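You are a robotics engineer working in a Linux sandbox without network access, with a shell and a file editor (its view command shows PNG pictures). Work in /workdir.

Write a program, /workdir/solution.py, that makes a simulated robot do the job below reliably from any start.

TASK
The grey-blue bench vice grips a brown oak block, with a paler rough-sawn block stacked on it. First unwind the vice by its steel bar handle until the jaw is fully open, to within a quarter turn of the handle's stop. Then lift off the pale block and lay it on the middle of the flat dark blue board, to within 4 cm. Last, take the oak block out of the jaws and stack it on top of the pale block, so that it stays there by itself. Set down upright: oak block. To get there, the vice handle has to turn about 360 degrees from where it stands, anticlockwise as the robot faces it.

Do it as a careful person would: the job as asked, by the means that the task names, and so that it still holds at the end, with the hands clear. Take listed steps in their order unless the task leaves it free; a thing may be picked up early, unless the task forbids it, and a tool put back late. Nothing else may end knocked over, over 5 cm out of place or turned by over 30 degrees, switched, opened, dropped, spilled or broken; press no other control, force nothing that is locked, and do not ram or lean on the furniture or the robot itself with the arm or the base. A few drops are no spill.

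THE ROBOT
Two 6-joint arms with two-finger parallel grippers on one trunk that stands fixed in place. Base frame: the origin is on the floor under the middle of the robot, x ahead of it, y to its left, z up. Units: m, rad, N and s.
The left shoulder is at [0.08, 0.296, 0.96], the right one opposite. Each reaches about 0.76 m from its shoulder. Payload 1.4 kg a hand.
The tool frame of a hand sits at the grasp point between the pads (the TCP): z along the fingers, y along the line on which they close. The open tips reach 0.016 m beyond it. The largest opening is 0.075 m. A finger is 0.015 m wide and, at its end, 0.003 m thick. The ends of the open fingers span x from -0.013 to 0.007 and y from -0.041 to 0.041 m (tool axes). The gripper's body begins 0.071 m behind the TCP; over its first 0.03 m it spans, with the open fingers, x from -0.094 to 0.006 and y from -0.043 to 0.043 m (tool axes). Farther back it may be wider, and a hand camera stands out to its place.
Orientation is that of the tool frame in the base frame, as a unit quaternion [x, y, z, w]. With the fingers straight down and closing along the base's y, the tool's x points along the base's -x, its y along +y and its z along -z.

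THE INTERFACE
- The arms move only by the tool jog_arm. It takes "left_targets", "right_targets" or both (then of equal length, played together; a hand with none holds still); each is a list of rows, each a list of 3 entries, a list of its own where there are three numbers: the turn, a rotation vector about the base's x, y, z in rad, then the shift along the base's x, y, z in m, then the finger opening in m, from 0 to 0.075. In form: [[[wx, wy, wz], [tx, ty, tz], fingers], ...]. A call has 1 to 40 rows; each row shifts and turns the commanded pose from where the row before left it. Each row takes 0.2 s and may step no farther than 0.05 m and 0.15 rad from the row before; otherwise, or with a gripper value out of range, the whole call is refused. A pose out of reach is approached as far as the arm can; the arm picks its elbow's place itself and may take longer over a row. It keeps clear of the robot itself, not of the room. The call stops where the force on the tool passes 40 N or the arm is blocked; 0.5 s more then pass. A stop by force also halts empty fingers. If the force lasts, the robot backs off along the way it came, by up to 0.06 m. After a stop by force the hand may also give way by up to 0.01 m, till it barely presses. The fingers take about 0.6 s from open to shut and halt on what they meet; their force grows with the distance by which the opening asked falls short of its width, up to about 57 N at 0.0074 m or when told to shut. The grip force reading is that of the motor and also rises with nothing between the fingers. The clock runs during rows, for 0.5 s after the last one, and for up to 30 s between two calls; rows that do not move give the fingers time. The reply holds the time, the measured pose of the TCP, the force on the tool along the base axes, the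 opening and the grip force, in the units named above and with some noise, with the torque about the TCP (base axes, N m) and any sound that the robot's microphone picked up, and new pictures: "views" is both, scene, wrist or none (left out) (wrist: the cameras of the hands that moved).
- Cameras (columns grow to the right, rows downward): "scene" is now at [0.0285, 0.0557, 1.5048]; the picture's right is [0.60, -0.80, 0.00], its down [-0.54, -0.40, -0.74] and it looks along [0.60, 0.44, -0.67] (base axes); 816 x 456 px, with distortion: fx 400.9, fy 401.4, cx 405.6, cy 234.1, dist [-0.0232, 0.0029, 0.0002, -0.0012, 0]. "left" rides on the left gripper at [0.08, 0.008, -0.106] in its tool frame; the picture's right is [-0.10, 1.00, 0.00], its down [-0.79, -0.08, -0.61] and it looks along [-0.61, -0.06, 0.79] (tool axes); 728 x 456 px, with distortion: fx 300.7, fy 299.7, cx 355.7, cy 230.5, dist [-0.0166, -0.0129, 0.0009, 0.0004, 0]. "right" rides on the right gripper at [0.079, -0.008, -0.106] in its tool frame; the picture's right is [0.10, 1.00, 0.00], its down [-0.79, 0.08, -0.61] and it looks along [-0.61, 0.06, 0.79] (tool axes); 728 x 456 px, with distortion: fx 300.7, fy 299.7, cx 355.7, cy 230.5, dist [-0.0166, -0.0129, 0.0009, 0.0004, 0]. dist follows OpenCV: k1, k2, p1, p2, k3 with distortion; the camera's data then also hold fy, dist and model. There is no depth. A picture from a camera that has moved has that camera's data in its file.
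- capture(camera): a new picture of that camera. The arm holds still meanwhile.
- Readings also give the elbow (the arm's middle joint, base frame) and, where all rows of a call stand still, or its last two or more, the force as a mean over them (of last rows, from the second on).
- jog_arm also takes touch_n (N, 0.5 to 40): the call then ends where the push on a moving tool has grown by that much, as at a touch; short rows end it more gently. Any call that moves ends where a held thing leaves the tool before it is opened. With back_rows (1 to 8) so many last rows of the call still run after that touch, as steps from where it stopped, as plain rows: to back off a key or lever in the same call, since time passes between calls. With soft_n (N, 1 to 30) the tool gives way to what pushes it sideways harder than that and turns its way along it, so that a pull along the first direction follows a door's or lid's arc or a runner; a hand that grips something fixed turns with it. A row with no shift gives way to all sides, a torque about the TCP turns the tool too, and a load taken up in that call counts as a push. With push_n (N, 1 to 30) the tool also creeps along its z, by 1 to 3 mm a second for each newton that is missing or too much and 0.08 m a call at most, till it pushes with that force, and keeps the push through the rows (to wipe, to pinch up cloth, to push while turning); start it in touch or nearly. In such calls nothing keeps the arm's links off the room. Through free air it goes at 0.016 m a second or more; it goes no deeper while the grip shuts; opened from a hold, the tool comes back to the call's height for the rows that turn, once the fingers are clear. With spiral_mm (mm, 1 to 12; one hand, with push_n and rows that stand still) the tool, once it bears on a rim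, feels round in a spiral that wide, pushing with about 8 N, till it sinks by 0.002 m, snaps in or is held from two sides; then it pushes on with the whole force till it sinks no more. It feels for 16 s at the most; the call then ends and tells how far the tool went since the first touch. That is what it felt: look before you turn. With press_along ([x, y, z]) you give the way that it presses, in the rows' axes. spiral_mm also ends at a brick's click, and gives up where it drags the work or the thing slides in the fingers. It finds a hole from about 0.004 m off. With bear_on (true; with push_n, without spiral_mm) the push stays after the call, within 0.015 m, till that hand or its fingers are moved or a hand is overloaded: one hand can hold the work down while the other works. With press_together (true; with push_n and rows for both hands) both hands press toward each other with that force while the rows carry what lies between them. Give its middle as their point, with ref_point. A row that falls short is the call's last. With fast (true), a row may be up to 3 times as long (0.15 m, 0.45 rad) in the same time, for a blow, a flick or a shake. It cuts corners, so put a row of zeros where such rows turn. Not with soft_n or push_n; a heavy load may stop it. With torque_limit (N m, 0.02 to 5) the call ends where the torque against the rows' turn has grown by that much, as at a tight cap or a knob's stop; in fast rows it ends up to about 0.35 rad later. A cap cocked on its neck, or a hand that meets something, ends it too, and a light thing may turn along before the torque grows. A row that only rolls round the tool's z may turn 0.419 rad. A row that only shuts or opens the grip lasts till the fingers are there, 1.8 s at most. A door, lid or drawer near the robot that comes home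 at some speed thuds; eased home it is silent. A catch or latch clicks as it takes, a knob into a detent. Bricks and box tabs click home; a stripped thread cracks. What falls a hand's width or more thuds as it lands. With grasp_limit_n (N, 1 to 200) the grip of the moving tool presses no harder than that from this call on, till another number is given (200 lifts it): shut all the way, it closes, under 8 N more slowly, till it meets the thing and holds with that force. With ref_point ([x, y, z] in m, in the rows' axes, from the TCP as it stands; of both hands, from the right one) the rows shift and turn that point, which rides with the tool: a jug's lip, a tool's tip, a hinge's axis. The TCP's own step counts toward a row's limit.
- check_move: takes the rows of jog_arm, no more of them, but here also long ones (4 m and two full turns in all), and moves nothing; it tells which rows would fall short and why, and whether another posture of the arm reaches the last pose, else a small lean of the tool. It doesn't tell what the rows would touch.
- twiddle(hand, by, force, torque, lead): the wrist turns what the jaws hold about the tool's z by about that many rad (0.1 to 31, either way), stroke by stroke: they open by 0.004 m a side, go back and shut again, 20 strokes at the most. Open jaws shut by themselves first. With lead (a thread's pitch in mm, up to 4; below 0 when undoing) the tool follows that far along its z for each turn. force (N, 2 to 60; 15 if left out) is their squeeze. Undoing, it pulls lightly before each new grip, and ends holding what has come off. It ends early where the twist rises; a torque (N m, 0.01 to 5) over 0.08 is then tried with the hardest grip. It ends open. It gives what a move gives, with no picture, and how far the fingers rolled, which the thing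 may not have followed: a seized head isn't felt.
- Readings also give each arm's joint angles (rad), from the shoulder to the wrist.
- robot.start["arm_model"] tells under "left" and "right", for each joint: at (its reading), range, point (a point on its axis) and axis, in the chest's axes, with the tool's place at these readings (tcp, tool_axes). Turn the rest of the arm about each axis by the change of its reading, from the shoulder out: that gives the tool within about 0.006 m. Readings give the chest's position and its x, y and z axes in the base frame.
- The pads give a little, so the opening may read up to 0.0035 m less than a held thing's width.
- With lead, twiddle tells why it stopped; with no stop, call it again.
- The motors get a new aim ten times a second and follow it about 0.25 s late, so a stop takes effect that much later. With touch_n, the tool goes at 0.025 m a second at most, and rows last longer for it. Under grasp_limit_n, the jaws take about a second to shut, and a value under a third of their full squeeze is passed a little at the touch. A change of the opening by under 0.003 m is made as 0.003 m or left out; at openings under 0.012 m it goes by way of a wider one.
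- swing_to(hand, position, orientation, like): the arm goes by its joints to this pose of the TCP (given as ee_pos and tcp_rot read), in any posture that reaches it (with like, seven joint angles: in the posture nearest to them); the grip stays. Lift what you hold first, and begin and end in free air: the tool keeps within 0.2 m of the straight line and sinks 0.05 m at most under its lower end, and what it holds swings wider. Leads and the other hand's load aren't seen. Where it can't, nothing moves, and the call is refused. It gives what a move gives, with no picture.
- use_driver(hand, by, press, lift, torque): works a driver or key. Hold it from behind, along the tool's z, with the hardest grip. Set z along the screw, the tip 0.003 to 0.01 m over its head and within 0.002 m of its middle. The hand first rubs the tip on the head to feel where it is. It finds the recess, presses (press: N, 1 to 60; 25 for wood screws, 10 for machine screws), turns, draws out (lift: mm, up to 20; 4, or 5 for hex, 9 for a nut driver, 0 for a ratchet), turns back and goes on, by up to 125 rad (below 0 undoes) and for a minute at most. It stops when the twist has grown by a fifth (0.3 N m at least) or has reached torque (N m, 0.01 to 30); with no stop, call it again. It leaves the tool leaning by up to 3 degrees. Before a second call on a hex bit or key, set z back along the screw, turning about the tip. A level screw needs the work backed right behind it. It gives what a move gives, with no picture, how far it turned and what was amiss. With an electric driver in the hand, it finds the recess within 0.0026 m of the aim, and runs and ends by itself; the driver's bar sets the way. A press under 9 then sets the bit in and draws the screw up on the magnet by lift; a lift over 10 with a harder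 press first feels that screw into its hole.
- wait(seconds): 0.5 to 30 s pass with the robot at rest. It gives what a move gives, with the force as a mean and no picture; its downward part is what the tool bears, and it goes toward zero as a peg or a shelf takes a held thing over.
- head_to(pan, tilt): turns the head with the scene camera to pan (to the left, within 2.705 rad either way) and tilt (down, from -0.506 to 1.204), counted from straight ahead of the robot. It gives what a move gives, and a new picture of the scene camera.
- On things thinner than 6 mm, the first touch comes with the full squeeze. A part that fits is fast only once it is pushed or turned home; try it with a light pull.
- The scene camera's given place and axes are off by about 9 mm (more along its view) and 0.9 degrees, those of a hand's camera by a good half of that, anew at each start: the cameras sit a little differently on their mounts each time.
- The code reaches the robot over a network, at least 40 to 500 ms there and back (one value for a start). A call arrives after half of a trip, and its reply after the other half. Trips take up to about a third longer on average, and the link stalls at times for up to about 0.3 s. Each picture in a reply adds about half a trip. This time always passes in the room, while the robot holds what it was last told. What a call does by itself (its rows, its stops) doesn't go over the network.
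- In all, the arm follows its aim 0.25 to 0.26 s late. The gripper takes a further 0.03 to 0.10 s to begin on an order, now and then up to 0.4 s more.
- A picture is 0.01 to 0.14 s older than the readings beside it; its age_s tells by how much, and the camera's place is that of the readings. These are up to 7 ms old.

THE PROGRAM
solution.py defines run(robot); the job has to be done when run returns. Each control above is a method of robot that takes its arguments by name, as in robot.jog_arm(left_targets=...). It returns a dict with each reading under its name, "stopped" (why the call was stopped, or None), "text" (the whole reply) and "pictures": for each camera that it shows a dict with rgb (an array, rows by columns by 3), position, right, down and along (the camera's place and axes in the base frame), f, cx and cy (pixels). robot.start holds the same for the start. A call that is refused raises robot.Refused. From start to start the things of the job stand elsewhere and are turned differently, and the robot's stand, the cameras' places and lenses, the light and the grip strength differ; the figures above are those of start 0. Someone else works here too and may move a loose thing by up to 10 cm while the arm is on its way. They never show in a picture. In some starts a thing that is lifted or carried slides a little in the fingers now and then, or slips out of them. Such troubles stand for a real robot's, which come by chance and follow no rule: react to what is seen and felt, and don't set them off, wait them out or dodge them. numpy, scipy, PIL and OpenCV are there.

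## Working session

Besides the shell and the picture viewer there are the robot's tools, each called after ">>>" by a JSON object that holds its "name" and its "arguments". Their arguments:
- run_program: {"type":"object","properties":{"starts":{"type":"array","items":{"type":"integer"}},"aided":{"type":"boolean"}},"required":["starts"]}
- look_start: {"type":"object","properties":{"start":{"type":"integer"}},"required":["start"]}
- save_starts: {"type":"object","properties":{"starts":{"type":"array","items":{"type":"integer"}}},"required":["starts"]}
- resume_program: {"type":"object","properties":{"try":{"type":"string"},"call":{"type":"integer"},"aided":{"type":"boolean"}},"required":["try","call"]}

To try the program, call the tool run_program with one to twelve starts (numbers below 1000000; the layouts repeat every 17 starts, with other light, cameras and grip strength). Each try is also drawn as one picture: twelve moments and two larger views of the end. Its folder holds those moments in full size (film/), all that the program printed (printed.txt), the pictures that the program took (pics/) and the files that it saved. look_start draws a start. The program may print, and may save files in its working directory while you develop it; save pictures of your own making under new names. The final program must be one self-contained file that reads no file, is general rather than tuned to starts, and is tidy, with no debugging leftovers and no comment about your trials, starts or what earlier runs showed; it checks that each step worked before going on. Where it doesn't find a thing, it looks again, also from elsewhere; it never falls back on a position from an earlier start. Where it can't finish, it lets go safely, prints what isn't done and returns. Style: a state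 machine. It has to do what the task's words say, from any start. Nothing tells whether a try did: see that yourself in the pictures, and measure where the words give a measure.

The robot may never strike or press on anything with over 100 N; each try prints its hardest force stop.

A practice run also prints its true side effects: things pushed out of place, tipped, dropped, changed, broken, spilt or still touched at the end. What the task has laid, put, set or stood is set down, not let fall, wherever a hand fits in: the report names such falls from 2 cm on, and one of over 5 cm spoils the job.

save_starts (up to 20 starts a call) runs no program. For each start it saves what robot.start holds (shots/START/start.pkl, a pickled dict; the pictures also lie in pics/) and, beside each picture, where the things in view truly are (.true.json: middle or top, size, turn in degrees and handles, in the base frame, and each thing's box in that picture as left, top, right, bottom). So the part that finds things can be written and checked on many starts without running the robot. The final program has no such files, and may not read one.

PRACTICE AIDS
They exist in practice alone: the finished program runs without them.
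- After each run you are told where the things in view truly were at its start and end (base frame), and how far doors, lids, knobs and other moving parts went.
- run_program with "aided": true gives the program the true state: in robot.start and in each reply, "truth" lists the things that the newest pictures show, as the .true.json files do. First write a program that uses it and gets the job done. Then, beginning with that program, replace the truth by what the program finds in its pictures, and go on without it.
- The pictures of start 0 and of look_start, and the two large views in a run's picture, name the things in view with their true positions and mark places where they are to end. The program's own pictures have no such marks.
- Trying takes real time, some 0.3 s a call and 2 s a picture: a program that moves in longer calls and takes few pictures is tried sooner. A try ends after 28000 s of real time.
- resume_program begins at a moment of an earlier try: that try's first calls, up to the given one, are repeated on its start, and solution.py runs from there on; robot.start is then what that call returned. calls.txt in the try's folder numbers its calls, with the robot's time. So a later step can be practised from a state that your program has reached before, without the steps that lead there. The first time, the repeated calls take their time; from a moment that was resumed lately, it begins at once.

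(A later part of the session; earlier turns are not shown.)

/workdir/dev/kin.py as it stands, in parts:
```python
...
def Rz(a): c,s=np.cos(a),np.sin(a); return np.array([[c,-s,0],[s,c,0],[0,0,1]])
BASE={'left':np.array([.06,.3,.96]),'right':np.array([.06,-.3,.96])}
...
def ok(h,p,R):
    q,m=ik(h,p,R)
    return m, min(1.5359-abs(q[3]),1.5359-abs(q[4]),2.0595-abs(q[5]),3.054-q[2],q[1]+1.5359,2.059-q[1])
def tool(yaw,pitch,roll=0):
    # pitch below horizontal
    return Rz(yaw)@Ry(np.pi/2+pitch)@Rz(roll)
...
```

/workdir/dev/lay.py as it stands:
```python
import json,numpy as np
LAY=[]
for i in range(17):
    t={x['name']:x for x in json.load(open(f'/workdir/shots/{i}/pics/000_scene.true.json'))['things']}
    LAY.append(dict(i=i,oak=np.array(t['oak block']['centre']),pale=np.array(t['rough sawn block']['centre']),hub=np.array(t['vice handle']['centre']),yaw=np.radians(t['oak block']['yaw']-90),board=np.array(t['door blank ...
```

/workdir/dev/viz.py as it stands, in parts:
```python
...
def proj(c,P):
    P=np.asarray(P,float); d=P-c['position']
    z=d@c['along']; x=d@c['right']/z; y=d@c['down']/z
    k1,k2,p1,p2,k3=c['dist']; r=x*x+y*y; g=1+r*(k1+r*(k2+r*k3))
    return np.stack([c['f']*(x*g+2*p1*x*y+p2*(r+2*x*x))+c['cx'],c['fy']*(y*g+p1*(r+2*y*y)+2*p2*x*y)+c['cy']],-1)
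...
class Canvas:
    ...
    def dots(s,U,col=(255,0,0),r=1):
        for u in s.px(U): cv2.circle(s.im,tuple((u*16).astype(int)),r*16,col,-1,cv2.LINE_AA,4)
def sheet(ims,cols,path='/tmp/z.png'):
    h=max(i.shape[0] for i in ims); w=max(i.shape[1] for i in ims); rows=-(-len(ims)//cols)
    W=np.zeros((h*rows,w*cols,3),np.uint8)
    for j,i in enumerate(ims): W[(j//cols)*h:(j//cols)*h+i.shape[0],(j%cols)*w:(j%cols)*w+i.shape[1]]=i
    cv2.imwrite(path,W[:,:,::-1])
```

View /tmp/z.png

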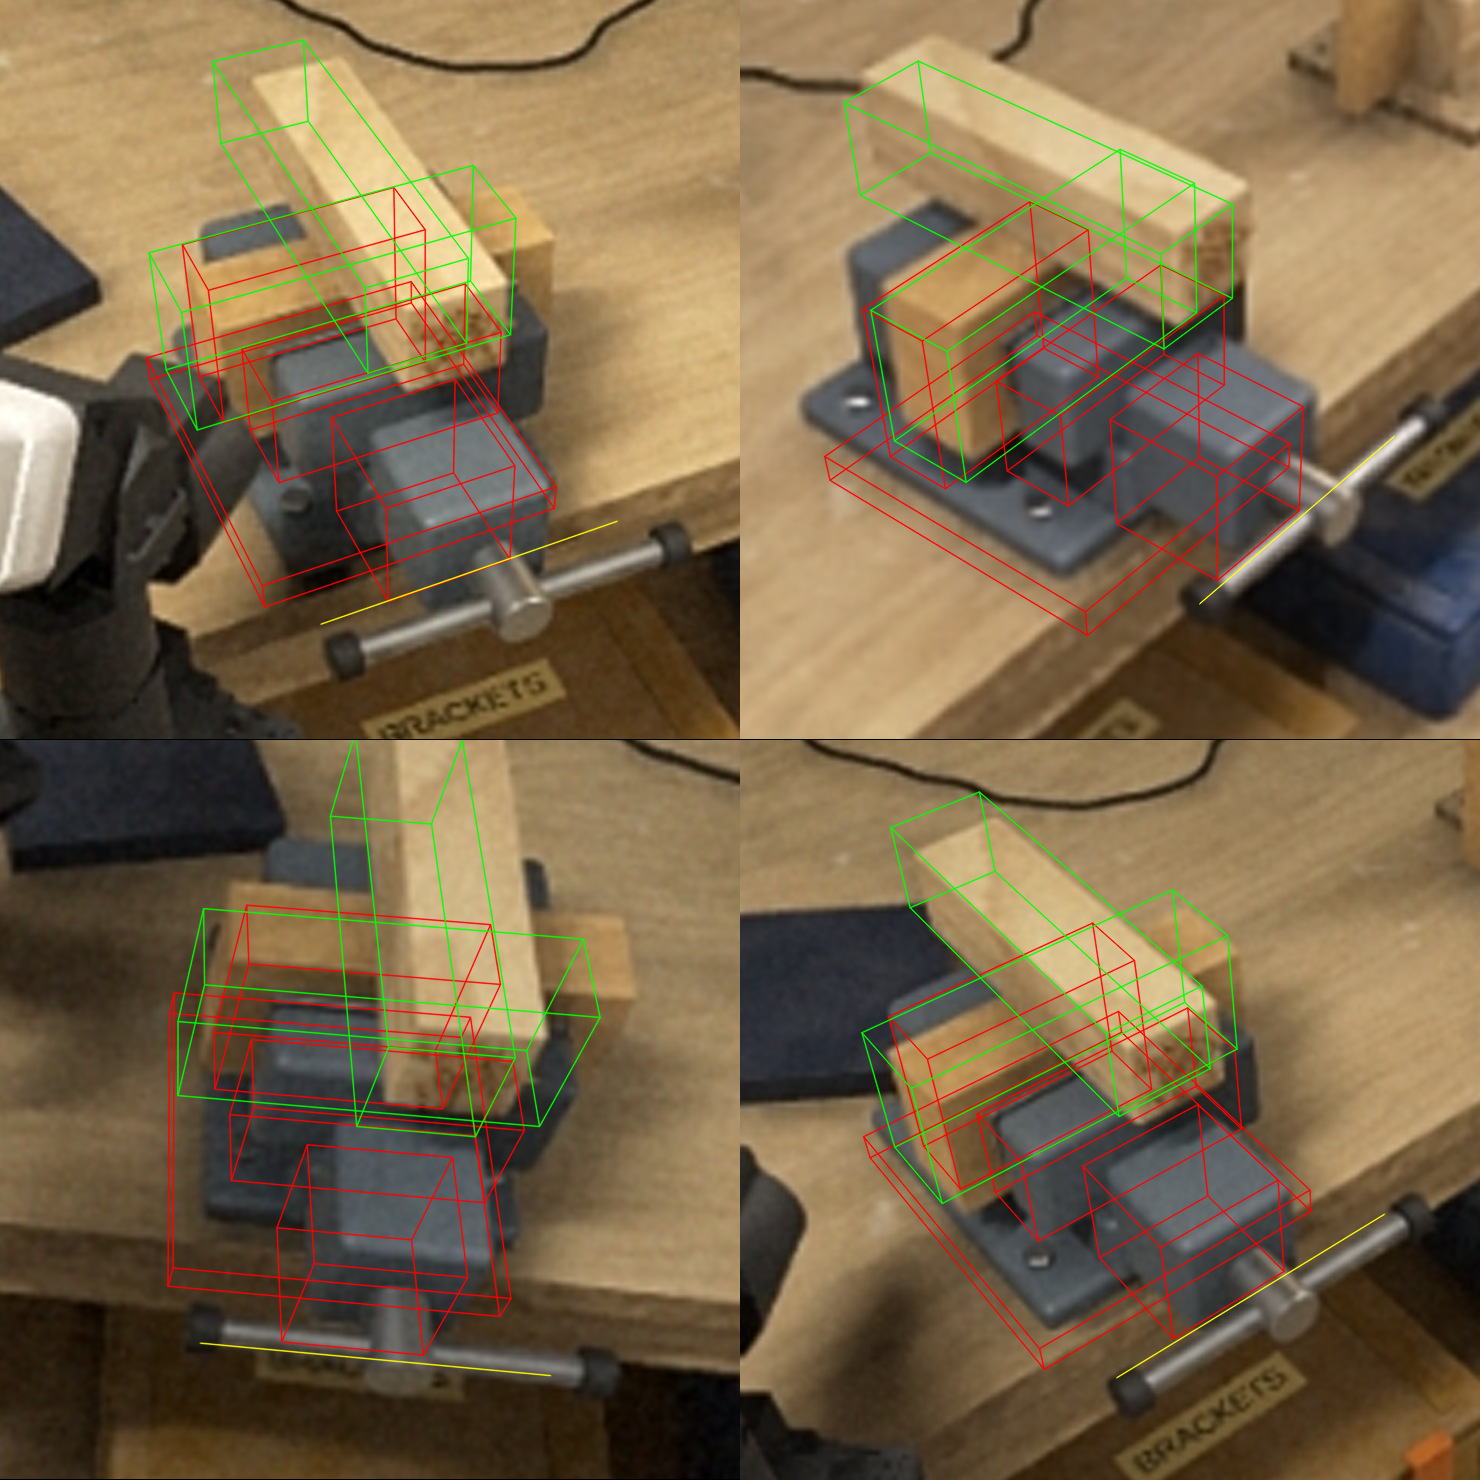

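```bash
cd /workdir/dev; cat > /tmp/c.py <<'E'
import sys; sys.path.insert(0,'/workdir/dev')
from viz import *
from lay import LAY
np.set_printoptions(precision=2,suppress=True,linewidth=200)
def f(c,P):
    u=proj(c,P).round().astype(int); im=c['rgb'].astype(float)
    v=np.median(im[u[1]-2:u[1]+3,u[0]-2:u[0]+3].reshape(-1,3),0); l=np.log(v+6)
    return f"{v.mean():4.0f} {l[2]-l[0]:5.2f} {l[1]-(l[0]+l[2])/2:5.2f}"
print('       bench | pale | nut | board | oak | global median')
ims=[]
for i in range(20):
    s=pickle.load(open(f'/workdir/shots/{i}/start.pkl','rb')); c=s['pictures']['scene']; L=LAY[i%17]
    p=np.r_[L['oak'][:2],.9]; R=Rz(L['yaw'])
    l=np.log(cv2.GaussianBlur(c['rgb'].astype(np.float32),(0,0),1)+6)
    b=l[...,2]-l[...,0]; w=(b<-.3)&(l.mean(2)>np.log(60))
    print(f'{i:2d}',' | '.join(f(c,P) for P in (p+R@[.1,-.2,0],p+R@[0,0,.175],p+R@[-.1,0,.085],L['board']+R@[.03,-.03,.01],p+R@[0,.06,.13])),'|',np.median(b[w]).round(2))
    if i in(0,6,8,12): ims.append(cv2.applyColorMap(np.clip((b-np.median(b[w]))*170+20,0,255).astype(np.uint8),cv2.COLORMAP_TURBO)[:,:,::-1])
sheet(ims,2)
E
python3 /tmp/c.py
```

```text
       bench | pale | nut | board | oak | global median
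 0  122 -0.48  0.10 |  159 -0.40  0.11 |   93  0.11  0.04 |   39  0.24 -0.03 |  116 -0.72  0.14 | -0.49
 1  140 -0.69  0.13 |  167 -0.49  0.11 |   99  0.10  0.04 |   43  0.20 -0.02 |  134 -0.74  0.14 | -0.5
 2  138 -0.54  0.07 |  181 -0.47  0.08 |  106  0.04  0.00 |   48  0.11 -0.07 |  135 -0.78  0.10 | -0.54
 3  141 -0.52  0.08 |  149 -0.52  0.08 |  110  0.08 -0.00 |   60  0.15 -0.06 |   92 -0.10  0.01 | -0.48
 4  183 -0.43  0.08 |  187 -0.40  0.08 |  118  0.10  0.00 |   54  0.19 -0.08 |  153 -0.67  0.11 | -0.45
 5  112 -0.51  0.09 |  120 -0.49  0.08 |   49  0.07  0.04 |   47 -0.04 -0.06 |   74  0.09  0.02 | -0.49
 6  113 -0.43  0.12 |  155 -0.40  0.12 |   93  0.19  0.05 |   48  0.17 -0.01 |   80 -0.31  0.14 | -0.39
 7  135 -0.46  0.08 |  186 -0.41  0.09 |  112  0.14  0.02 |   59  0.12 -0.03 |  144 -0.63  0.09 | -0.45
 8  116 -0.56  0.06 |  164 -0.49  0.07 |   93  0.07  0.01 |   42  0.12 -0.06 |  117 -0.61  0.09 | -0.53
 9  137 -0.46  0.07 |  172 -0.39  0.09 |  106  0.14  0.02 |   50  0.16 -0.04 |  127 -0.65  0.10 | -0.46
10  149 -0.51  0.08 |  202 -0.40  0.08 |  119  0.10  0.01 |   58  0.12 -0.03 |  157 -0.73  0.12 | -0.48
11  113 -0.55  0.07 |  163 -0.49  0.08 |   96  0.08  0.01 |   45  0.17 -0.07 |  123 -0.70  0.09 | -0.5
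12  131 -0.47  0.08 |  177 -0.41  0.07 |   91  0.11  0.03 |   46  0.17 -0.06 |  116 -0.69  0.11 | -0.46
13  150 -0.54  0.09 |  191 -0.48  0.11 |  119  0.06  0.02 |   62  0.12 -0.03 |  159 -0.72  0.12 | -0.51
14  132 -0.53  0.07 |  169 -0.48  0.09 |  101  0.07  0.00 |   43  0.16 -0.06 |  137 -0.72  0.11 | -0.5
15  184 -0.46  0.09 |  192 -0.39  0.08 |  120  0.03  0.02 |   54  0.13 -0.05 |  149 -0.72  0.12 | -0.5
16  128 -0.49  0.09 |  174 -0.45  0.10 |  102  0.10  0.02 |   52  0.03 -0.05 |  137 -0.68  0.10 | -0.48
17   97 -0.60  0.11 |  127 -0.55  0.11 |   73  0.01  0.04 |   31  0.08 -0.04 |   94 -0.84  0.15 | -0.59
18  135 -0.54  0.06 |  173 -0.47  0.08 |  103  0.06  0.00 |   45  0.13 -0.07 |  132 -0.78  0.11 | -0.54
19  178 -0.40  0.09 |  215 -0.27  0.08 |  135  0.14  0.02 |   63  0.23 -0.04 |  173 -0.57  0.12 | -0.42
```

View /tmp/z.png

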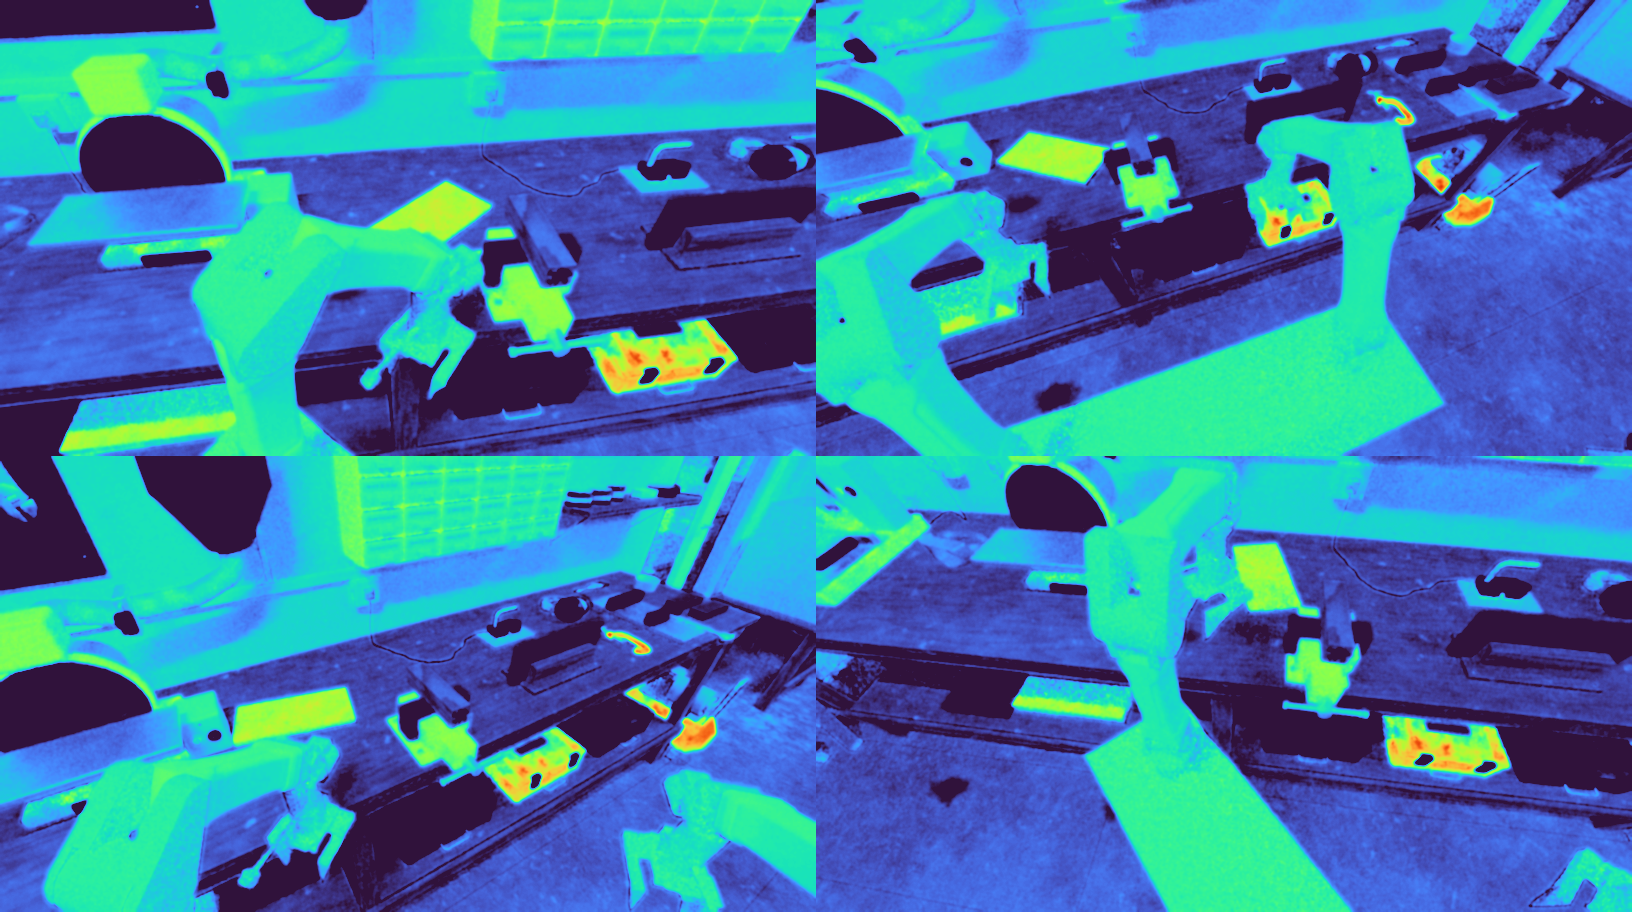

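```bash
cd /workdir/dev; cat > /tmp/f.py <<'E'
import sys; sys.path.insert(0,'/workdir/dev')
from kin import *; from lay import LAY
D=np.radians
def m(h,p,R):
    a,b=ok(h,p,R); return min(a*1000,b*200)
def best_place(L,d,ph,z,slack):
    b=L['board'].copy(); b[2]=z; v=b-BASE['left']; az=np.arctan2(v[1],v[0]); e=np.array([np.cos(az),np.sin(az),0])
    return m('left',b-(d+slack)*e,tool(az,D(ph)))
PH=(10,15,20,25,30,35,40,50,60)
print('pitch',PH)
for d in (.03,.055):
  print('offset',d)
  for L in LAY:
    y=L['yaw']; u=np.array([np.cos(y),np.sin(y),0]); v=np.array([-u[1],u[0],0])
    f=lambda a:' '.join(f'{x:4.0f}' if x>-10 else '   .' for x in a)
    pp=L['pale']+[0,0,.005]-d*u; po=L['oak']+[0,0,.02]+d*v
    print(f"{L['i']:2d} paleL",f([m('left',pp,tool(y,D(p))) for p in PH[4:]]),'| paleR',f([m('right',pp,tool(y,D(p))) for p in PH[:5]]),'| place',f([best_place(L,d,p,.947,.01) for p in PH[4:]]),
      '|| oakL',f([m('left',po,tool(y-np.pi/2,D(p))) for p in PH[:7]]),'| stack',f([best_place(L,d,p,1.02,.01) for p in PH[:7]]))
E
python3 /tmp/f.py
```

```text
pitch (10, 15, 20, 25, 30, 35, 40, 50, 60)
offset 0.03
 0 paleL   20    9    .    .    . | paleR   66   51   33   15   -5 | place  152  132  111   69   27 || oakL  148  154  162  150  131  112   94 | stack  190  174  156  137  117   96   75
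 1 paleL    .    .    .    .    . | paleR   63   47   30   11   -8 | place  112   92   72   31    . || oakL  166  156  139  121  102   83   64 | stack  152  136  118  100   80   60   39
 2 paleL    .    .    .    .    . | paleR   63   47   30   11   -8 | place  151  131  111   69   26 || oakL  166  156  139  121  102   83   64 | stack  190  173  155  136  116   95   74
 3 paleL    .    .    .    .    . | paleR    .    .    .    .    . | place  117   98   77   36   -7 || oakL   34   20    5    .    .    .    . | stack  157  141  123  105   85   64   44
 4 paleL    .    .    .    .    . | paleR    5  -10    .    .    . | place   68   49   30    .    . || oakL   19    5    .    .    .    .    . | stack  109   94   77   59   40   20   -1
 5 paleL    .    .    .    .    . | paleR   63   47   30   11   -8 | place   70   51   31    .    . || oakL  166  156  139  121  102   83   64 | stack  110   95   78   60   41   21   -0
 6 paleL    5    .    .    .    . | paleR   98   82   64   46   27 | place    .    .    .    .    . || oakL    .    .    .    .    .    .    . | stack    5   -9    .    .    .    .    .
 7 paleL   99   83   69   42   11 | paleR   15   -0    .    .    . | place   96   76   56   15    . || oakL   89   99  111  125  138  122  106 | stack  136  120  103   85   65   45   24
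 8 paleL    .    .    .    .    . | paleR    9   -6    .    .    . | place  102   83   63   21    . || oakL  107   92   76   58   40   22    3 | stack  142  126  109   91   71   51   30
 9 paleL   99   83   69   42   11 | paleR   15   -0    .    .    . | place   71   52   32   -9    . || oakL   89   99  111  125  138  122  106 | stack  111   96   80   61   42   22    1
10 paleL    .    .    .    .    . | paleR   42   27   10   -9    . | place   60   41   21    .    . || oakL   99   85   69   51   33   14   -5 | stack  100   85   69   50   31   11   -9
11 paleL    .    .    .    .    . | paleR    9   -6    .    .    . | place  140  121  100   58   16 || oakL  107   92   76   58   40   22    3 | stack  179  163  145  126  106   86   65
12 paleL  120  121  103   71   40 | paleR   50   35   18   -1    . | place  129  109   89   47    5 || oakL   75   87  101  116  132  148  154 | stack  168  152  135  116   96   75   54
13 paleL   50   34   18    .    . | paleR    .    .    .    .    . | place  148  129  108   66   23 || oakL  100  108  118  100   84   67   51 | stack  187  171  153  134  114   93   72
14 paleL   18    5   -8    .    . | paleR   21    6    .    .    . | place  100   81   61   19    . || oakL  132  139  135  117   99   81   63 | stack  140  125  107   89   69   49   28
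15 paleL    .    .    .    .    . | paleR    5  -10    .    .    . | place   50   31   11    .    . || oakL   19    5    .    .    .    .    . | stack   91   76   59   41   22    2    .
16 paleL   18    5   -8    .    . | paleR   21    6    .    .    . | place   63   44   24    .    . || oakL  132  139  135  117   99   81   63 | stack  103   88   71   53   34   14   -7
offset 0.055
 0 paleL   19   10    .    .    . | paleR   89   73   55   37   17 | place  174  154  134   92   49 || oakL  138  145  154  163  144  125  107 | stack  186  196  177  158  137  117   95
 1 paleL    .    .    .    .    . | paleR   85   69   52   33   13 | place  135  115   95   53   11 || oakL  157  163  155  136  117   98   79 | stack  174  158  140  122  102   81   60
 2 paleL    .    .    .    .    . | paleR   85   69   52   33   13 | place  174  154  133   91   48 || oakL  157  163  155  136  117   98   79 | stack  186  195  177  157  137  116   95
 3 paleL    .    .    .    .    . | paleR    4    .    .    .    . | place  140  121  100   58   16 || oakL   53   39   24    7    .    .    . | stack  179  163  145  126  106   86   65
 4 paleL    .    .    .    .    . | paleR   25   10   -6    .    . | place   92   73   53   11    . || oakL   40   26   10   -7    .    .    . | stack  132  117  100   81   62   41   21
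 5 paleL    .    .    .    .    . | paleR   85   69   52   33   13 | place   93   74   54   12    . || oakL  157  163  155  136  117   98   79 | stack  133  118  101   82   63   43   22
 6 paleL   21    2    .    .    . | paleR  116   99   81   62   43 | place    .    .    .    .    . || oakL    .    .    .    .    .    .    . | stack   29   15   -1    .    .    .    .
 7 paleL  101   87   74   49   16 | paleR   38   22    5    .    . | place  119  100   79   38   -5 || oakL   77   88  102  116  131  128  113 | stack  159  143  125  107   87   66   45
 8 paleL    .    .    .    .    . | paleR   32   17   -0    .    . | place  125  106   86   44    1 || oakL  124  109   92   74   56   38   19 | stack  165  149  131  112   93   72   51
 9 paleL  101   87   74   49   16 | paleR   38   22    5    .    . | place   94   75   55   14    . || oakL   77   88  102  116  131  128  113 | stack  135  119  102   84   64   44   23
10 paleL    .    .    .    .    . | paleR   64   48   31   12   -7 | place   83   64   44    3    . || oakL  119  104   87   70   51   32   13 | stack  123  108   91   73   54   33   13
11 paleL    .    .    .    .    . | paleR   32   17   -0    .    . | place  163  143  123   81   38 || oakL  124  109   92   74   56   38   19 | stack  196  185  167  147  127  106   85
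12 paleL  112  103   89   62   36 | paleR   72   56   39   21    1 | place  152  132  112   70   27 || oakL   60   74   89  106  122  140  143 | stack  191  174  156  137  117   96   75
13 paleL   55   40   26    .    . | paleR   -4    .    .    .    . | place  171  151  131   88   46 || oakL   90   99  111  108   92   76   60 | stack  189  193  174  155  134  114   92
14 paleL   20    8   -7    .    . | paleR   44   28   11   -7    . | place  123  104   84   42   -1 || oakL  122  130  139  129  111   93   76 | stack  163  147  130  111   91   70   49
15 paleL    .    .    .    .    . | paleR   25   10   -6    .    . | place   74   55   35   -7    . || oakL   40   26   10   -7    .    .    . | stack  114   99   82   64   45   24    4
16 paleL   20    8   -7    .    . | paleR   44   28   11   -7    . | place   86   67   47    6    . || oakL  122  130  139  129  111   93   76 | stack  126  111   94   76   56   36   15
```

```bash
mkdir -p /workdir/src && cd /workdir/src; cat > 1_geom.py <<'E'
"""Unwind a bench vice, lay the pale block on the dark board and stack the oak block on it."""
from dataclasses import dataclass, replace
from itertools import product

import cv2
import numpy as np
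from scipy.spatial import ConvexHull
from scipy.spatial.transform import Rotation

rad = np.radians
UP = np.array([0.0, 0.0, 1.0])


# ---------------------------------------------------------------- poses (4 x 4 matrices, also in stacks)

def unit(v):
    return v / np.maximum(np.linalg.norm(v, axis=-1, keepdims=True), 1e-12)


def pose(position=(0.0, 0.0, 0.0), rotation=np.eye(3)):
    position = np.asarray(position, float)
    out = np.zeros(np.broadcast_shapes(position.shape[:-1], rotation.shape[:-2]) + (4, 4))
    out[..., :3, :3], out[..., :3, 3], out[..., 3, 3] = rotation, position, 1.0
    return out


def place_of(T):
    return T[..., :3, 3]


def turn_of(T):
    return T[..., :3, :3]


def inverse(T):
    back = np.swapaxes(turn_of(T), -1, -2)
    return pose(-(back @ place_of(T)[..., None])[..., 0], back)


def apply(T, points):
    """Points (n, 3) carried by one pose or by each of a stack of poses."""
    return np.asarray(points, float) @ np.swapaxes(turn_of(T), -1, -2) + place_of(T)[..., None, :]


def shifted(T, step):
    return pose(place_of(T) + step, turn_of(T))


def about(axis, angle):
    """Rotation matrices about x (0), y (1) or z (2)."""
    angle = np.asarray(angle, float)
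    i, j = (axis + 1) % 3, (axis + 2) % 3
    out = np.zeros(angle.shape + (3, 3))
    out[..., axis, axis] = 1.0
    out[..., i, i] = out[..., j, j] = np.cos(angle)
    out[..., j, i], out[..., i, j] = np.sin(angle), -np.sin(angle)
    return out


def spin(vector):
    return Rotation.from_rotvec(vector).as_matrix()


def spin_between(first, second):
    """Rotation vector that takes the orientation of the first pose to that of the second."""
    return Rotation.from_matrix(turn_of(second) @ np.swapaxes(turn_of(first), -1, -2)).as_rotvec()


def heading(T):
    return np.arctan2(T[..., 1, 0], T[..., 0, 0])


def flat(position, yaw):
    return pose(position, about(2, yaw))


def pointing(yaw, pitch, roll=0.0):
    """Tool orientation with the fingers toward yaw, pitched down; at roll 0 they close level."""
    return about(2, yaw) @ about(1, np.pi / 2 + np.asarray(pitch)) @ about(2, roll)


def twist(steps, pivot):
    """Motions that turn by steps[3:] about the pivot and shift by steps[:3]."""
    turns = spin(steps[..., 3:])
    return pose(steps[..., :3] + pivot - turns @ pivot, turns)


def line(start, end, step=0.02, turn=0.1):
    """Evenly spaced poses from just after start to end."""
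    shift, vector = place_of(end) - place_of(start), spin_between(start, end)
    count = max(1, int(np.ceil(max(np.linalg.norm(shift) / step, np.linalg.norm(vector) / turn))))
    share = np.arange(1, count + 1)[:, None] / count
    return pose(place_of(start) + share * shift, spin(share * vector) @ turn_of(start))


def polyline(poses, step=0.02, turn=0.1):
    return np.concatenate([line(a, b, step, turn) for a, b in zip(poses, poses[1:])])


# ---------------------------------------------------------------- the arms

ARM_BASE = {"left": np.array([0.06, 0.3, 0.96]), "right": np.array([0.06, -0.3, 0.96])}
SHOULDER_OUT, UPPER_ARM, WRIST_LINK = 0.02, 0.264, 0.074
FOREARM = np.array([-0.06, 0.0, 0.245])
WRIST_TO_TCP = np.array([0.044, 0.0, 0.1663])
JOINT_LOW = np.array([-2.58, -1.535, 0.035, -1.535, -1.535, -2.059])
JOINT_HIGH = np.array([2.58, 2.059, 3.054, 1.535, 1.535, 2.059])
OPEN = 0.075


def forward(side, q):
    """Tool pose, and the frames of upper arm, forearm and wrist link, at joint angles q."""
    swivel = about(2, q[..., 0])
    upper = pose(ARM_BASE[side] + SHOULDER_OUT * swivel[..., 0], swivel @ about(1, q[..., 1]))
    fore = upper @ pose((0, 0, UPPER_ARM), about(1, q[..., 2]))
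    link = fore @ pose(FOREARM, about(1, q[..., 3]))
    wrist = link @ pose((0, 0, WRIST_LINK), about(0, q[..., 4]) @ about(2, q[..., 5]))
    return wrist @ pose(WRIST_TO_TCP), (upper, fore, link)


def backward(side, T):
    """Joint angles for tool poses, and how far (m) they are inside the arm's reach and joint ranges."""
    wrist = place_of(T) - turn_of(T) @ WRIST_TO_TCP - ARM_BASE[side]
    swivel = np.arctan2(wrist[..., 1], wrist[..., 0])
    m = about(2, -swivel) @ turn_of(T)
    pitch = np.arctan2(m[..., 0, 2], m[..., 2, 2])
    out = np.hypot(wrist[..., 0], wrist[..., 1]) - SHOULDER_OUT - WRIST_LINK * np.sin(pitch)
    up = wrist[..., 2] - WRIST_LINK * np.cos(pitch)
    span, fore = np.hypot(out, up), np.linalg.norm(FOREARM)
    bend = np.arccos(np.clip((span ** 2 - UPPER_ARM ** 2 - fore ** 2) / (2 * UPPER_ARM * fore), -1, 1))
    shoulder = np.arctan2(out, up) - np.arctan2(fore * np.sin(bend), UPPER_ARM + fore * np.cos(bend))
    elbow = bend - np.arctan2(FOREARM[0], FOREARM[2])
    q = np.stack([swivel, shoulder, elbow, (pitch - shoulder - elbow + np.pi) % (2 * np.pi) - np.pi,
                  np.arcsin(np.clip(-m[..., 1, 2], -1, 1)), np.arctan2(m[..., 1, 0], m[..., 1, 1])], -1)
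    room = np.minimum(q - JOINT_LOW, JOINT_HIGH - q).min(-1)
    return q, np.minimum(UPPER_ARM + fore - span, 0.15 * room)

E
cat > 2_shapes.py <<'E'

# ---------------------------------------------------------------- shapes of the things and of the robot

@dataclass(frozen=True)
class Solid:
    """A box, or with rod set a cylinder along its x axis."""
    frame: np.ndarray
    half: np.ndarray
    colour: str = ""
    bevel: float = 0.0
    rod: bool = False

    def moved(self, T):
        return replace(self, frame=T @ self.frame)

    def planes(self, grow=0.0):
        normals = np.concatenate([turn_of(self.frame).T, -turn_of(self.frame).T])
        return np.c_[normals, -normals @ place_of(self.frame) - np.tile(self.half, 2) - grow]

    def distance(self, points):
        beyond = np.abs((points - place_of(self.frame)) @ turn_of(self.frame)) - self.half
        return np.linalg.norm(np.maximum(beyond, 0), axis=-1) + np.minimum(beyond.max(-1), 0)


def box(x, y, z, colour="", bevel=0.0):
    limits = np.array([x, y, z], float)
    return Solid(pose(limits.mean(1)), np.ptp(limits, axis=1) / 2, colour, bevel)


def rod(frame, start, end, radius, colour):
    return Solid(frame @ pose(((start + end) / 2, 0, 0)), np.array([abs(end - start) / 2, radius, radius]), colour,
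                 rod=True)


def moved(solids, T):
    return [solid.moved(T) for solid in solids]


# The loose things, each about its own middle with its length along x.
PALE = Solid(pose(), np.array([0.09, 0.0225, 0.0225]), "pale")
OAK = Solid(pose(), np.array([0.08, 0.0225, 0.035]), "oak")
BOARD = Solid(pose(), np.array([0.15, 0.075, 0.0095]), "navy")

# The vice's frame lies on the bench under the gripped block, with x along the screw, away from the handle.
SCREW_HEIGHT, BAR_OUT, HUB_WIDTH, LEAD = 0.055, 0.148, 0.026, 0.009
OAK_SEAT = flat((0.0, 0.0, 0.095), np.pi / 2)
PALE_SEAT = pose((0.0, 0.0, 0.1525))
BENCH = box((-0.085, 0.6), (-1.2, 1.2), (-0.04, 0.0), "wood")


def handle_frame(turned):
    """The hub's middle, x along the screw and y along the bar, after unwinding by this angle."""
    return pose((-BAR_OUT - LEAD * turned / (2 * np.pi), 0, SCREW_HEIGHT), about(0, -turned))


def vice_body(turned):
    out = LEAD * turned / (2 * np.pi)
    return [box((-0.07, 0.1), (-0.07, 0.07), (0.0, 0.015), "blue", 0.004),
            box((0.0225, 0.07), (-0.06, 0.06), (0.015, 0.1), "blue", 0.005),
            box((-0.06 - out, -0.0225 - out), (-0.06, 0.06), (0.05, 0.1), "blue", 0.005),
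            box((-0.125 - out, -0.065 - out), (-0.03, 0.03), (0.025, 0.085), "blue", 0.005)]


def vice_handle(turned):
    hub = handle_frame(turned)
    bar = hub @ flat((0, 0, 0), np.pi / 2)
    return [rod(hub, -0.012, 0.022, HUB_WIDTH / 2, "steel"), rod(bar, -0.07, 0.07, 0.006, "steel"),
            rod(bar, -0.084, -0.07, 0.009, "black"), rod(bar, 0.07, 0.084, 0.009, "black")]


def finger_corners(width, sign):
    outline = [(0.007, 0.016, 0.003), (-0.008, 0.016, 0.003), (0.007, -0.066, 0.03), (-0.075, -0.066, 0.03)]
    return np.array([(x, sign * (width / 2 + y), z) for x, z, thick in outline for y in (0.0, thick)])


def hand_balls(width):
    """Spheres (x, y, z, radius) in the tool frame that fill the fingers, the gripper's body and its camera."""
    finger = [(0.005, 0.002, 0.014), (-0.006, 0.002, 0.014), (0.005, 0.002, -0.004), (0.005, 0.008, -0.004),
              (-0.022, 0.004, -0.006), (0.005, 0.002, -0.025), (0.005, 0.015, -0.025), (-0.04, 0.006, -0.026),
              (0.005, 0.002, -0.045), (0.005, 0.022, -0.045), (0.005, 0.002, -0.064), (0.005, 0.029, -0.064),
              (-0.06, 0.015, -0.045), (-0.045, 0.029, -0.064), (-0.092, 0.002, -0.06), (-0.092, 0.025, -0.064)]
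    balls = [(x, sign * (width / 2 + y), z, 0.002) for x, y, z in finger for sign in (1, -1)]
    balls += [(x, y, -0.076, 0.011) for x in (-0.004, -0.025, -0.045, -0.083) for y in (-0.033, -0.011, 0.011, 0.033)]
    balls += [(-0.044, 0, z, 0.032) for z in (-0.11, -0.14, -0.17)]
    balls += [(x, 0, -0.117, 0.006) for x in (0.0, 0.02, 0.04, 0.06)] + [(0.088, 0, -0.118, 0.019)]
    return np.array(balls)


# Spheres and boxes of the upper arm, the forearm and the wrist link, each in its own frame.
LINK_BALLS = (np.array([(0, 0, z, 0.045) for z in (0.09, 0.17, 0.264)]),
              np.array([(-0.06, 0, z, 0.04) for z in (0.04, 0.1, 0.16, 0.245)]),
              np.array([(0, 0, 0.03, 0.035), (-0.06, 0, 0.074, 0.04)]))
LINK_BOXES = (box((-0.04, 0.04), (-0.05, 0.05), (-0.06, 0.3)), box((-0.095, 0.035), (-0.05, 0.05), (-0.04, 0.09)),
              box((-0.09, -0.03), (-0.035, 0.035), (0.09, 0.28)), box((-0.09, 0.03), (-0.04, 0.04), (-0.03, 0.11)))
GRIPPER_BOXES = (box((-0.094, 0.007), (-0.045, 0.045), (-0.09, -0.066)),
                 box((-0.076, -0.012), (-0.032, 0.032), (-0.2, -0.09)),
                 box((0.072, 0.104), (-0.022, 0.022), (-0.134, -0.102)))


def finger_planes(tool, width, grow):
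    hulls = [ConvexHull(apply(tool, finger_corners(width, sign))).equations for sign in (1, -1)]
    return [hull - (0, 0, 0, grow) for hull in hulls]


def arm_solids(side, tool):
    upper, fore, link = forward(side, backward(side, tool)[0])[1]
    links = [solid.moved(frame) for solid, frame in zip(LINK_BOXES, (upper, fore, fore, link))]
    return links + moved(GRIPPER_BOXES, tool)

E
cat > 3_vision.py <<'E'

# ---------------------------------------------------------------- seeing: models of the things are fitted to pictures

def ramp(value, zero, one):
    return np.clip((value - zero) / (one - zero), 0.0, 1.0)


COLOURS = ("blue", "navy", "oak", "pale", "wood", "steel", "black", "not navy")


class View:
    """A picture, its camera and the parts of the robot (convex, as planes) that hide things in it."""

    def __init__(self, picture, screens=()):
        axes = np.column_stack([picture["right"], picture["down"], picture["along"]])
        self.frame = pose(picture["position"], Rotation.from_matrix(axes).as_matrix())
        self.focal = np.array([picture["f"], picture.get("fy", picture["f"])])
        self.centre = np.array([picture["cx"], picture["cy"]])
        self.dist = np.asarray(picture.get("dist", np.zeros(5)), float)
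        self.screens = list(screens)
        self.rgb = picture["rgb"]
        self.size = np.array(self.rgb.shape[1::-1])
        log = np.log(self.rgb.astype(np.float32) + 8.0)
        light, blue = log.mean(2), cv2.GaussianBlur(log[..., 2] - log[..., 0], (0, 0), 0.8)
        wood = (blue < np.median(blue)) & (light > np.median(light))
        self.image = np.dstack([light - np.median(light[wood]), blue - np.median(blue[wood])])
        self.layers = {}

    @property
    def eye(self):
        return place_of(self.frame)

    def pixels(self, points):
        local = (points - self.eye) @ turn_of(self.frame)
        depth = np.maximum(local[..., 2], 1e-3)
        x, y = np.clip(local[..., 0] / depth, -1.7, 1.7), np.clip(local[..., 1] / depth, -1.3, 1.3)
        k1, k2, p1, p2, k3 = self.dist
        r = x * x + y * y
        gain = 1 + r * (k1 + r * (k2 + r * k3))
        bent = [x * gain + 2 * p1 * x * y + p2 * (r + 2 * x * x), y * gain + p1 * (r + 2 * y * y) + 2 * p2 * x * y]
        return np.stack(bent, -1) * self.focal + self.centre

    def inside(self, points, border=4):
        at = self.pixels(points)
        ahead = (points - self.eye) @ self.frame[:3, 2] > 0.02
        return ahead & (at > border).all(-1) & (at < self.size - 1 - border).all(-1)

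    def hidden(self, points, hulls):
        """Which points lie behind or within one of the convex hulls."""
        out = np.zeros(len(points), bool)
        for planes in hulls:
            start = planes[:, :3] @ self.eye + planes[:, 3]
            rate = (points - self.eye) @ planes[:, :3].T
            cross = -start / np.where(np.abs(rate) < 1e-9, 1e-9, rate)
            enter = np.where(rate < 0, cross, 0.0).max(1, initial=0.0)
            out |= enter < np.where(rate >= 0, cross, 1.0).min(1, initial=1.0)
        return out

    def layer(self, blur):
        """Slopes of lightness and blueness, and the likeness to each colour, at this blur."""
        if blur not in self.layers:
            soft = cv2.GaussianBlur(self.image, (0, 0), blur)
            slopes = np.dstack([cv2.Sobel(soft, cv2.CV_32F, dx, 1 - dx) for dx in (1, 0)]) * (blur + 0.5) / 8
            light, blue = cv2.GaussianBlur(self.image, (0, 0), 1.0).transpose(2, 0, 1)
            wood = ramp(blue, 0.35, 0.2)
            navy = ramp(blue, 0.3, 0.55) * ramp(light, -0.3, -0.6)
            likeness = [ramp(blue, 0.25, 0.55), navy, wood * (0.5 + 0.5 * ramp(blue, 0.0, -0.15)),
                        wood * ramp(blue, -0.3, -0.1) * (0.6 + 0.4 * ramp(light, -0.1, 0.25)), wood,
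                        ramp(blue, 0.1, 0.3), ramp(light, -0.4, -0.8) * ramp(blue, 0.1, 0.3), 1 - navy]
            colours = np.dstack([cv2.GaussianBlur(plane, (0, 0), 0.6 * blur) for plane in likeness])
            self.layers[blur] = slopes.reshape(-1, 4), colours.reshape(-1, len(COLOURS))
        return self.layers[blur]

    def index(self, points):
        at = np.clip(np.rint(self.pixels(points)), 0, self.size - 1).astype(int)
        return at[..., 1] * self.size[0] + at[..., 0]


def solid_edges(solid, eye):
    """The edges of a solid that can show from the eye, as pairs of ends in its own frame."""
    eye, half, edges = apply(inverse(solid.frame), [eye])[0], solid.half, []
    if solid.rod:
        toward = np.arctan2(eye[2], eye[1])
        graze = np.arccos(min(1.0, half[1] / np.hypot(eye[1], eye[2])))
        rim = lambda x, angle: np.array([x, half[1] * np.cos(angle), half[1] * np.sin(angle)])
        edges += [(rim(-half[0], angle), rim(half[0], angle)) for angle in (toward - graze, toward + graze)]
        for x in (-half[0], half[0]):
            arc = np.linspace(-np.pi, np.pi, 11) if eye[0] / x > 1 else np.linspace(-graze, graze, 6)
            edges += [(rim(x, toward + a), rim(x, toward + b)) for a, b in zip(arc, arc[1:])]
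        return edges
    axes = np.eye(3)
    for along, first, second in product(range(3), (1, -1), (1, -1)):
        normals = np.array([first * axes[(along + 1) % 3], second * axes[(along + 2) % 3]])
        middle = normals.sum(0) * (half - solid.bevel)
        sight = unit((eye - middle) * (1 - axes[along]))
        facing = normals @ sight > 0.0
        if facing.any():
            outward = unit(normals.sum(0) if facing.all() else np.cross(axes[along], sight))
            middle = middle + solid.bevel * outward * np.sign(outward @ normals.sum(0))
            reach = axes[along] * (half[along] - solid.bevel)
            edges.append((middle - reach, middle + reach))
    return edges


def solid_faces(solid, eye):
    """Points on the faces of a solid that can show from the eye, in its own frame."""
    eye, half = apply(inverse(solid.frame), [eye])[0], solid.half
    if solid.rod:
        return np.linspace(-0.8, 0.8, 2 + int(half[0] / 0.008))[:, None] * half * (1, 0, 0)
    ticks = [np.linspace(-1, 1, 2 + min(8, int(size / 0.012))) * (size - 0.005) for size in half]
    points = [np.zeros((0, 3))]
    for axis, sign in product(range(3), (1, -1)):
        if sign * eye[axis] - half[axis] > 0.15 * np.linalg.norm(eye):
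            points.append(np.array(list(product(*[[sign * half[k]] if k == axis else ticks[k] for k in range(3)]))))
    return np.concatenate(points)


class Template:
    """What some solids show in a view: points on their edges, and coloured points on their faces."""

    def __init__(self, view, solids, others=(), spacing=5.0):
        self.view = view
        points, ways, spots, colours, self.total = [], [], [], [], 0
        for solid in solids:
            hulls = [other.planes(-0.0015) for other in list(solids) + list(others) if other is not solid]
            for ends in solid_edges(solid, view.eye):
                start, end = apply(solid.frame, ends)
                count = np.linalg.norm(end - start) * view.focal[0] / np.linalg.norm((start + end) / 2 - view.eye)
                count = int(np.clip(round(count / spacing), 1, 60))
                points.append(start + (np.arange(count)[:, None] + 0.5) / count * (end - start))
                ways.append(np.tile(unit(end - start), (count, 1)))
                self.total += count
                shown = view.inside(points[-1]) & ~view.hidden(points[-1], hulls + view.screens)
                points[-1], ways[-1] = points[-1][shown], ways[-1][shown]
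            face = apply(solid.frame, solid_faces(solid, view.eye))
            spots.append(face[view.inside(face) & ~view.hidden(face, hulls + view.screens)])
            colours.append(np.full(len(spots[-1]), COLOURS.index(solid.colour)))
        points, ways = np.concatenate(points), np.concatenate(ways)
        along = view.pixels(points + 0.001 * ways) - view.pixels(points)
        full = 0.001 * view.focal[0] / np.linalg.norm(points - view.eye, axis=1)
        broadside = np.linalg.norm(along, axis=1) > 0.25 * full
        self.points, self.along = points[broadside], unit(along[broadside])
        self.across = self.along[:, ::-1] * (1, -1)
        self.spots, self.colours = np.concatenate(spots), np.concatenate(colours)

    def score(self, motions, blur, most=160):
        """How well the picture agrees (0 to 1) with the solids after each of these motions."""
        slopes, likeness = self.view.layer(blur)
        some = slice(None, None, 1 + len(self.points) // most)
        slope = slopes[self.view.index(apply(motions, self.points[some]))]
        size = lambda way: np.linalg.norm(slope[..., :2] * way[some, :1] + slope[..., 2:] * way[some, 1:], axis=-1)
        edge = np.maximum(size(self.across) - 0.7 * size(self.along), 0.0)
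        few = slice(None, None, 1 + 2 * len(self.spots) // most)
        colour = likeness[self.view.index(apply(motions, self.spots[few])), self.colours[few]]
        return 0.65 * (edge / (edge + 0.05)).mean(-1) + 0.35 * colour.mean(-1)

    def offsets(self, reach):
        """For each edge point, how far across (px) the picture's edge lies, and how distinct that is."""
        steps = np.arange(-reach - 1, reach + 1.01, 0.5)
        grid = (self.view.pixels(self.points)[:, None, None] + steps[:, None, None] * self.across[:, None, None]
                + np.linspace(-3, 3, 5)[:, None] * self.along[:, None, None]).astype(np.float32)
        grid = grid.reshape(len(self.points), -1, 2)
        strip = cv2.remap(self.view.image, grid, None, cv2.INTER_LINEAR, borderMode=cv2.BORDER_REPLICATE)
        profile = strip.reshape(len(self.points), len(steps), 5, 2).mean(2)
        jump, steps = np.linalg.norm(profile[:, 3:] - profile[:, :-3], axis=-1), (steps[3:] + steps[:-3]) / 2
        peaks = (jump[:, 1:-1] >= jump[:, :-2]) & (jump[:, 1:-1] > jump[:, 2:])
        merit = peaks * jump[:, 1:-1] / (jump[:, 1:-1] + 0.15) * np.exp(-(steps[1:-1] / reach) ** 2)
        rows, best = np.arange(len(jump)), merit.argmax(1) + 1
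        before, top, after = jump[rows, best - 1], jump[rows, best], jump[rows, best + 1]
        offset = steps[best] + 0.25 * (before - after) / np.minimum(before - 2 * top + after, -1e-6)
        return np.clip(offset, -reach, reach), peaks.any(1) * ramp(top, 0.025, 0.12)


@dataclass
class Fit:
    """The motion that brings a model onto a picture, the share of its edges found there and their number."""
    motion: np.ndarray
    found: float = 0.0
    edges: int = 0
    score: float = 0.0


def roughly_align(template, pivot, spread, blurs):
    """The best motion within the given spread (6 x 6, shift then turn), by an evolving crowd of guesses."""
    random = np.random.default_rng(0)
    crowd = 1.2 * random.normal(size=(1200, 6))
    crowd[0] = 0.0
    for blur, rounds in zip(blurs, (6, 5, 5)):
        for _ in range(rounds):
            merit = template.score(twist(crowd @ spread.T, pivot), blur) - 0.003 * (crowd ** 2).sum(1)
            elite = crowd[np.argsort(-merit)[:40]]
            parent, first, second = elite[random.integers(len(elite), size=(3, 300))]
            noise = 0.03 * blur * random.normal(size=parent.shape) * random.random((len(parent), 1))
            crowd = np.concatenate([elite, parent + 0.7 * (first - second) * random.random((len(parent), 1)) + noise])
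    return crowd[0]


def fit(view, solids, pivot, spread, others=(), blurs=(4, 2, 1)):
    """Fit solids to a view as one rigid body that may shift, and turn about the pivot, by about spread."""
    spread = np.diag(spread) if np.ndim(spread) == 1 else spread
    template = Template(view, solids, others)
    if len(template.points) < 12 or len(template.spots) < 2:
        return Fit(pose())
    state = roughly_align(template, pivot, spread, blurs) if blurs else np.zeros(6)
    for reach in (4.0, 3.0, 2.5, 2.0, 2.0):
        motion = twist(spread @ state, pivot)
        template = Template(view, moved(solids, motion), others)
        if len(template.points) < 12 or len(template.spots) < 2:
            return Fit(pose())
        offset, weight = template.offsets(reach)
        nudged = twist((state + 0.01 * np.eye(6)) @ spread.T, pivot) @ inverse(motion)
        change = view.pixels(apply(nudged, template.points)) - view.pixels(template.points)
        slope, step = (change * template.across).sum(-1).T / 0.01, np.zeros(6)
        for _ in range(6):
            trust = 0.5 * weight / (1 + ((offset - slope @ step) / (0.3 * reach)) ** 2) ** 2
            step = np.linalg.solve(slope.T * trust @ slope + np.eye(6), slope.T * trust @ offset - state)
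        state = state + step
    found = float(np.mean(weight * (np.abs(offset - slope @ step) < 1.2)))
    return Fit(twist(spread @ state, pivot), found, len(offset), float(template.score(pose(), 1, 1000)))

E
cat > /workdir/dev/build.sh <<'E'
#!/bin/bash
cd /workdir/src; cat $(ls [0-9]_*.py) > /workdir/dev/sol.py
E
chmod +x /workdir/dev/build.sh; /workdir/dev/build.sh
cd /workdir/dev; cat > /tmp/o.py <<'E'
import sys,time; sys.path.insert(0,'/workdir/dev')
from viz import Canvas,sheet,pickle
from lay import LAY
from sol import *
def model(t=0): return vice_body(t)+vice_handle(t)+[OAK.moved(OAK_SEAT),PALE.moved(PALE_SEAT)]
ims=[]
def draw(c,v,solids,roi,k):
    T=Template(v,solids,spacing=2); C=Canvas(c,roi,k); C.dots(v.pixels(T.points),(0,255,0),1); return C.im
for i in (13,4,12,16):
    s=pickle.load(open(f'/workdir/shots/{i}/start.pkl','rb')); c=s['pictures']['scene']; L=LAY[i]
    V=flat(np.r_[L['oak'][:2],.9],L['yaw']); v=View(c); t0=time.time()
    f=fit(v,moved(model(),V),v.eye,[.009]*3+[.016]*3); print(i,f.found,f.edges,f.score,time.time()-t0,(place_of(f.motion@V)-place_of(V))*1000,np.degrees(spin_between(pose(),f.motion)))
    V=f.motion@V; m=v.pixels(apply(V,[[-.04,0,.08]]))[0]; r=c['f']*.17/np.linalg.norm(place_of(V)-v.eye)*1.1
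    ims.append(draw(c,v,moved(model(),V),(m[0]-r,m[1]-r,m[0]+r,m[1]+r),370/r))
sheet(ims,2)
E
python3 /tmp/o.py
```

```text
13 0.7461754679679871 361 0.6060741528750191 0.475783109664917 [ -4.87081678 -20.95687136  -2.42291785] [-0.28221215  0.14870131 -0.9036472 ]
4 0.8118388056755066 266 0.6279421132916725 0.40642619132995605 [-3.24802789 -6.97559988 13.00484224] [ 0.39880991 -0.46060476 -0.66663718]
12 0.8008342385292053 330 0.6686613524208287 0.40584421157836914 [ 6.03300634 -6.2558054  15.47182022] [ 0.62653629 -0.69391722 -1.18998484]
16 0.7588846683502197 361 0.6375849497746784 0.4118618965148926 [  7.37839769  -6.81023211 -16.41810829] [-0.79199085  0.02015276  0.22821272]
```

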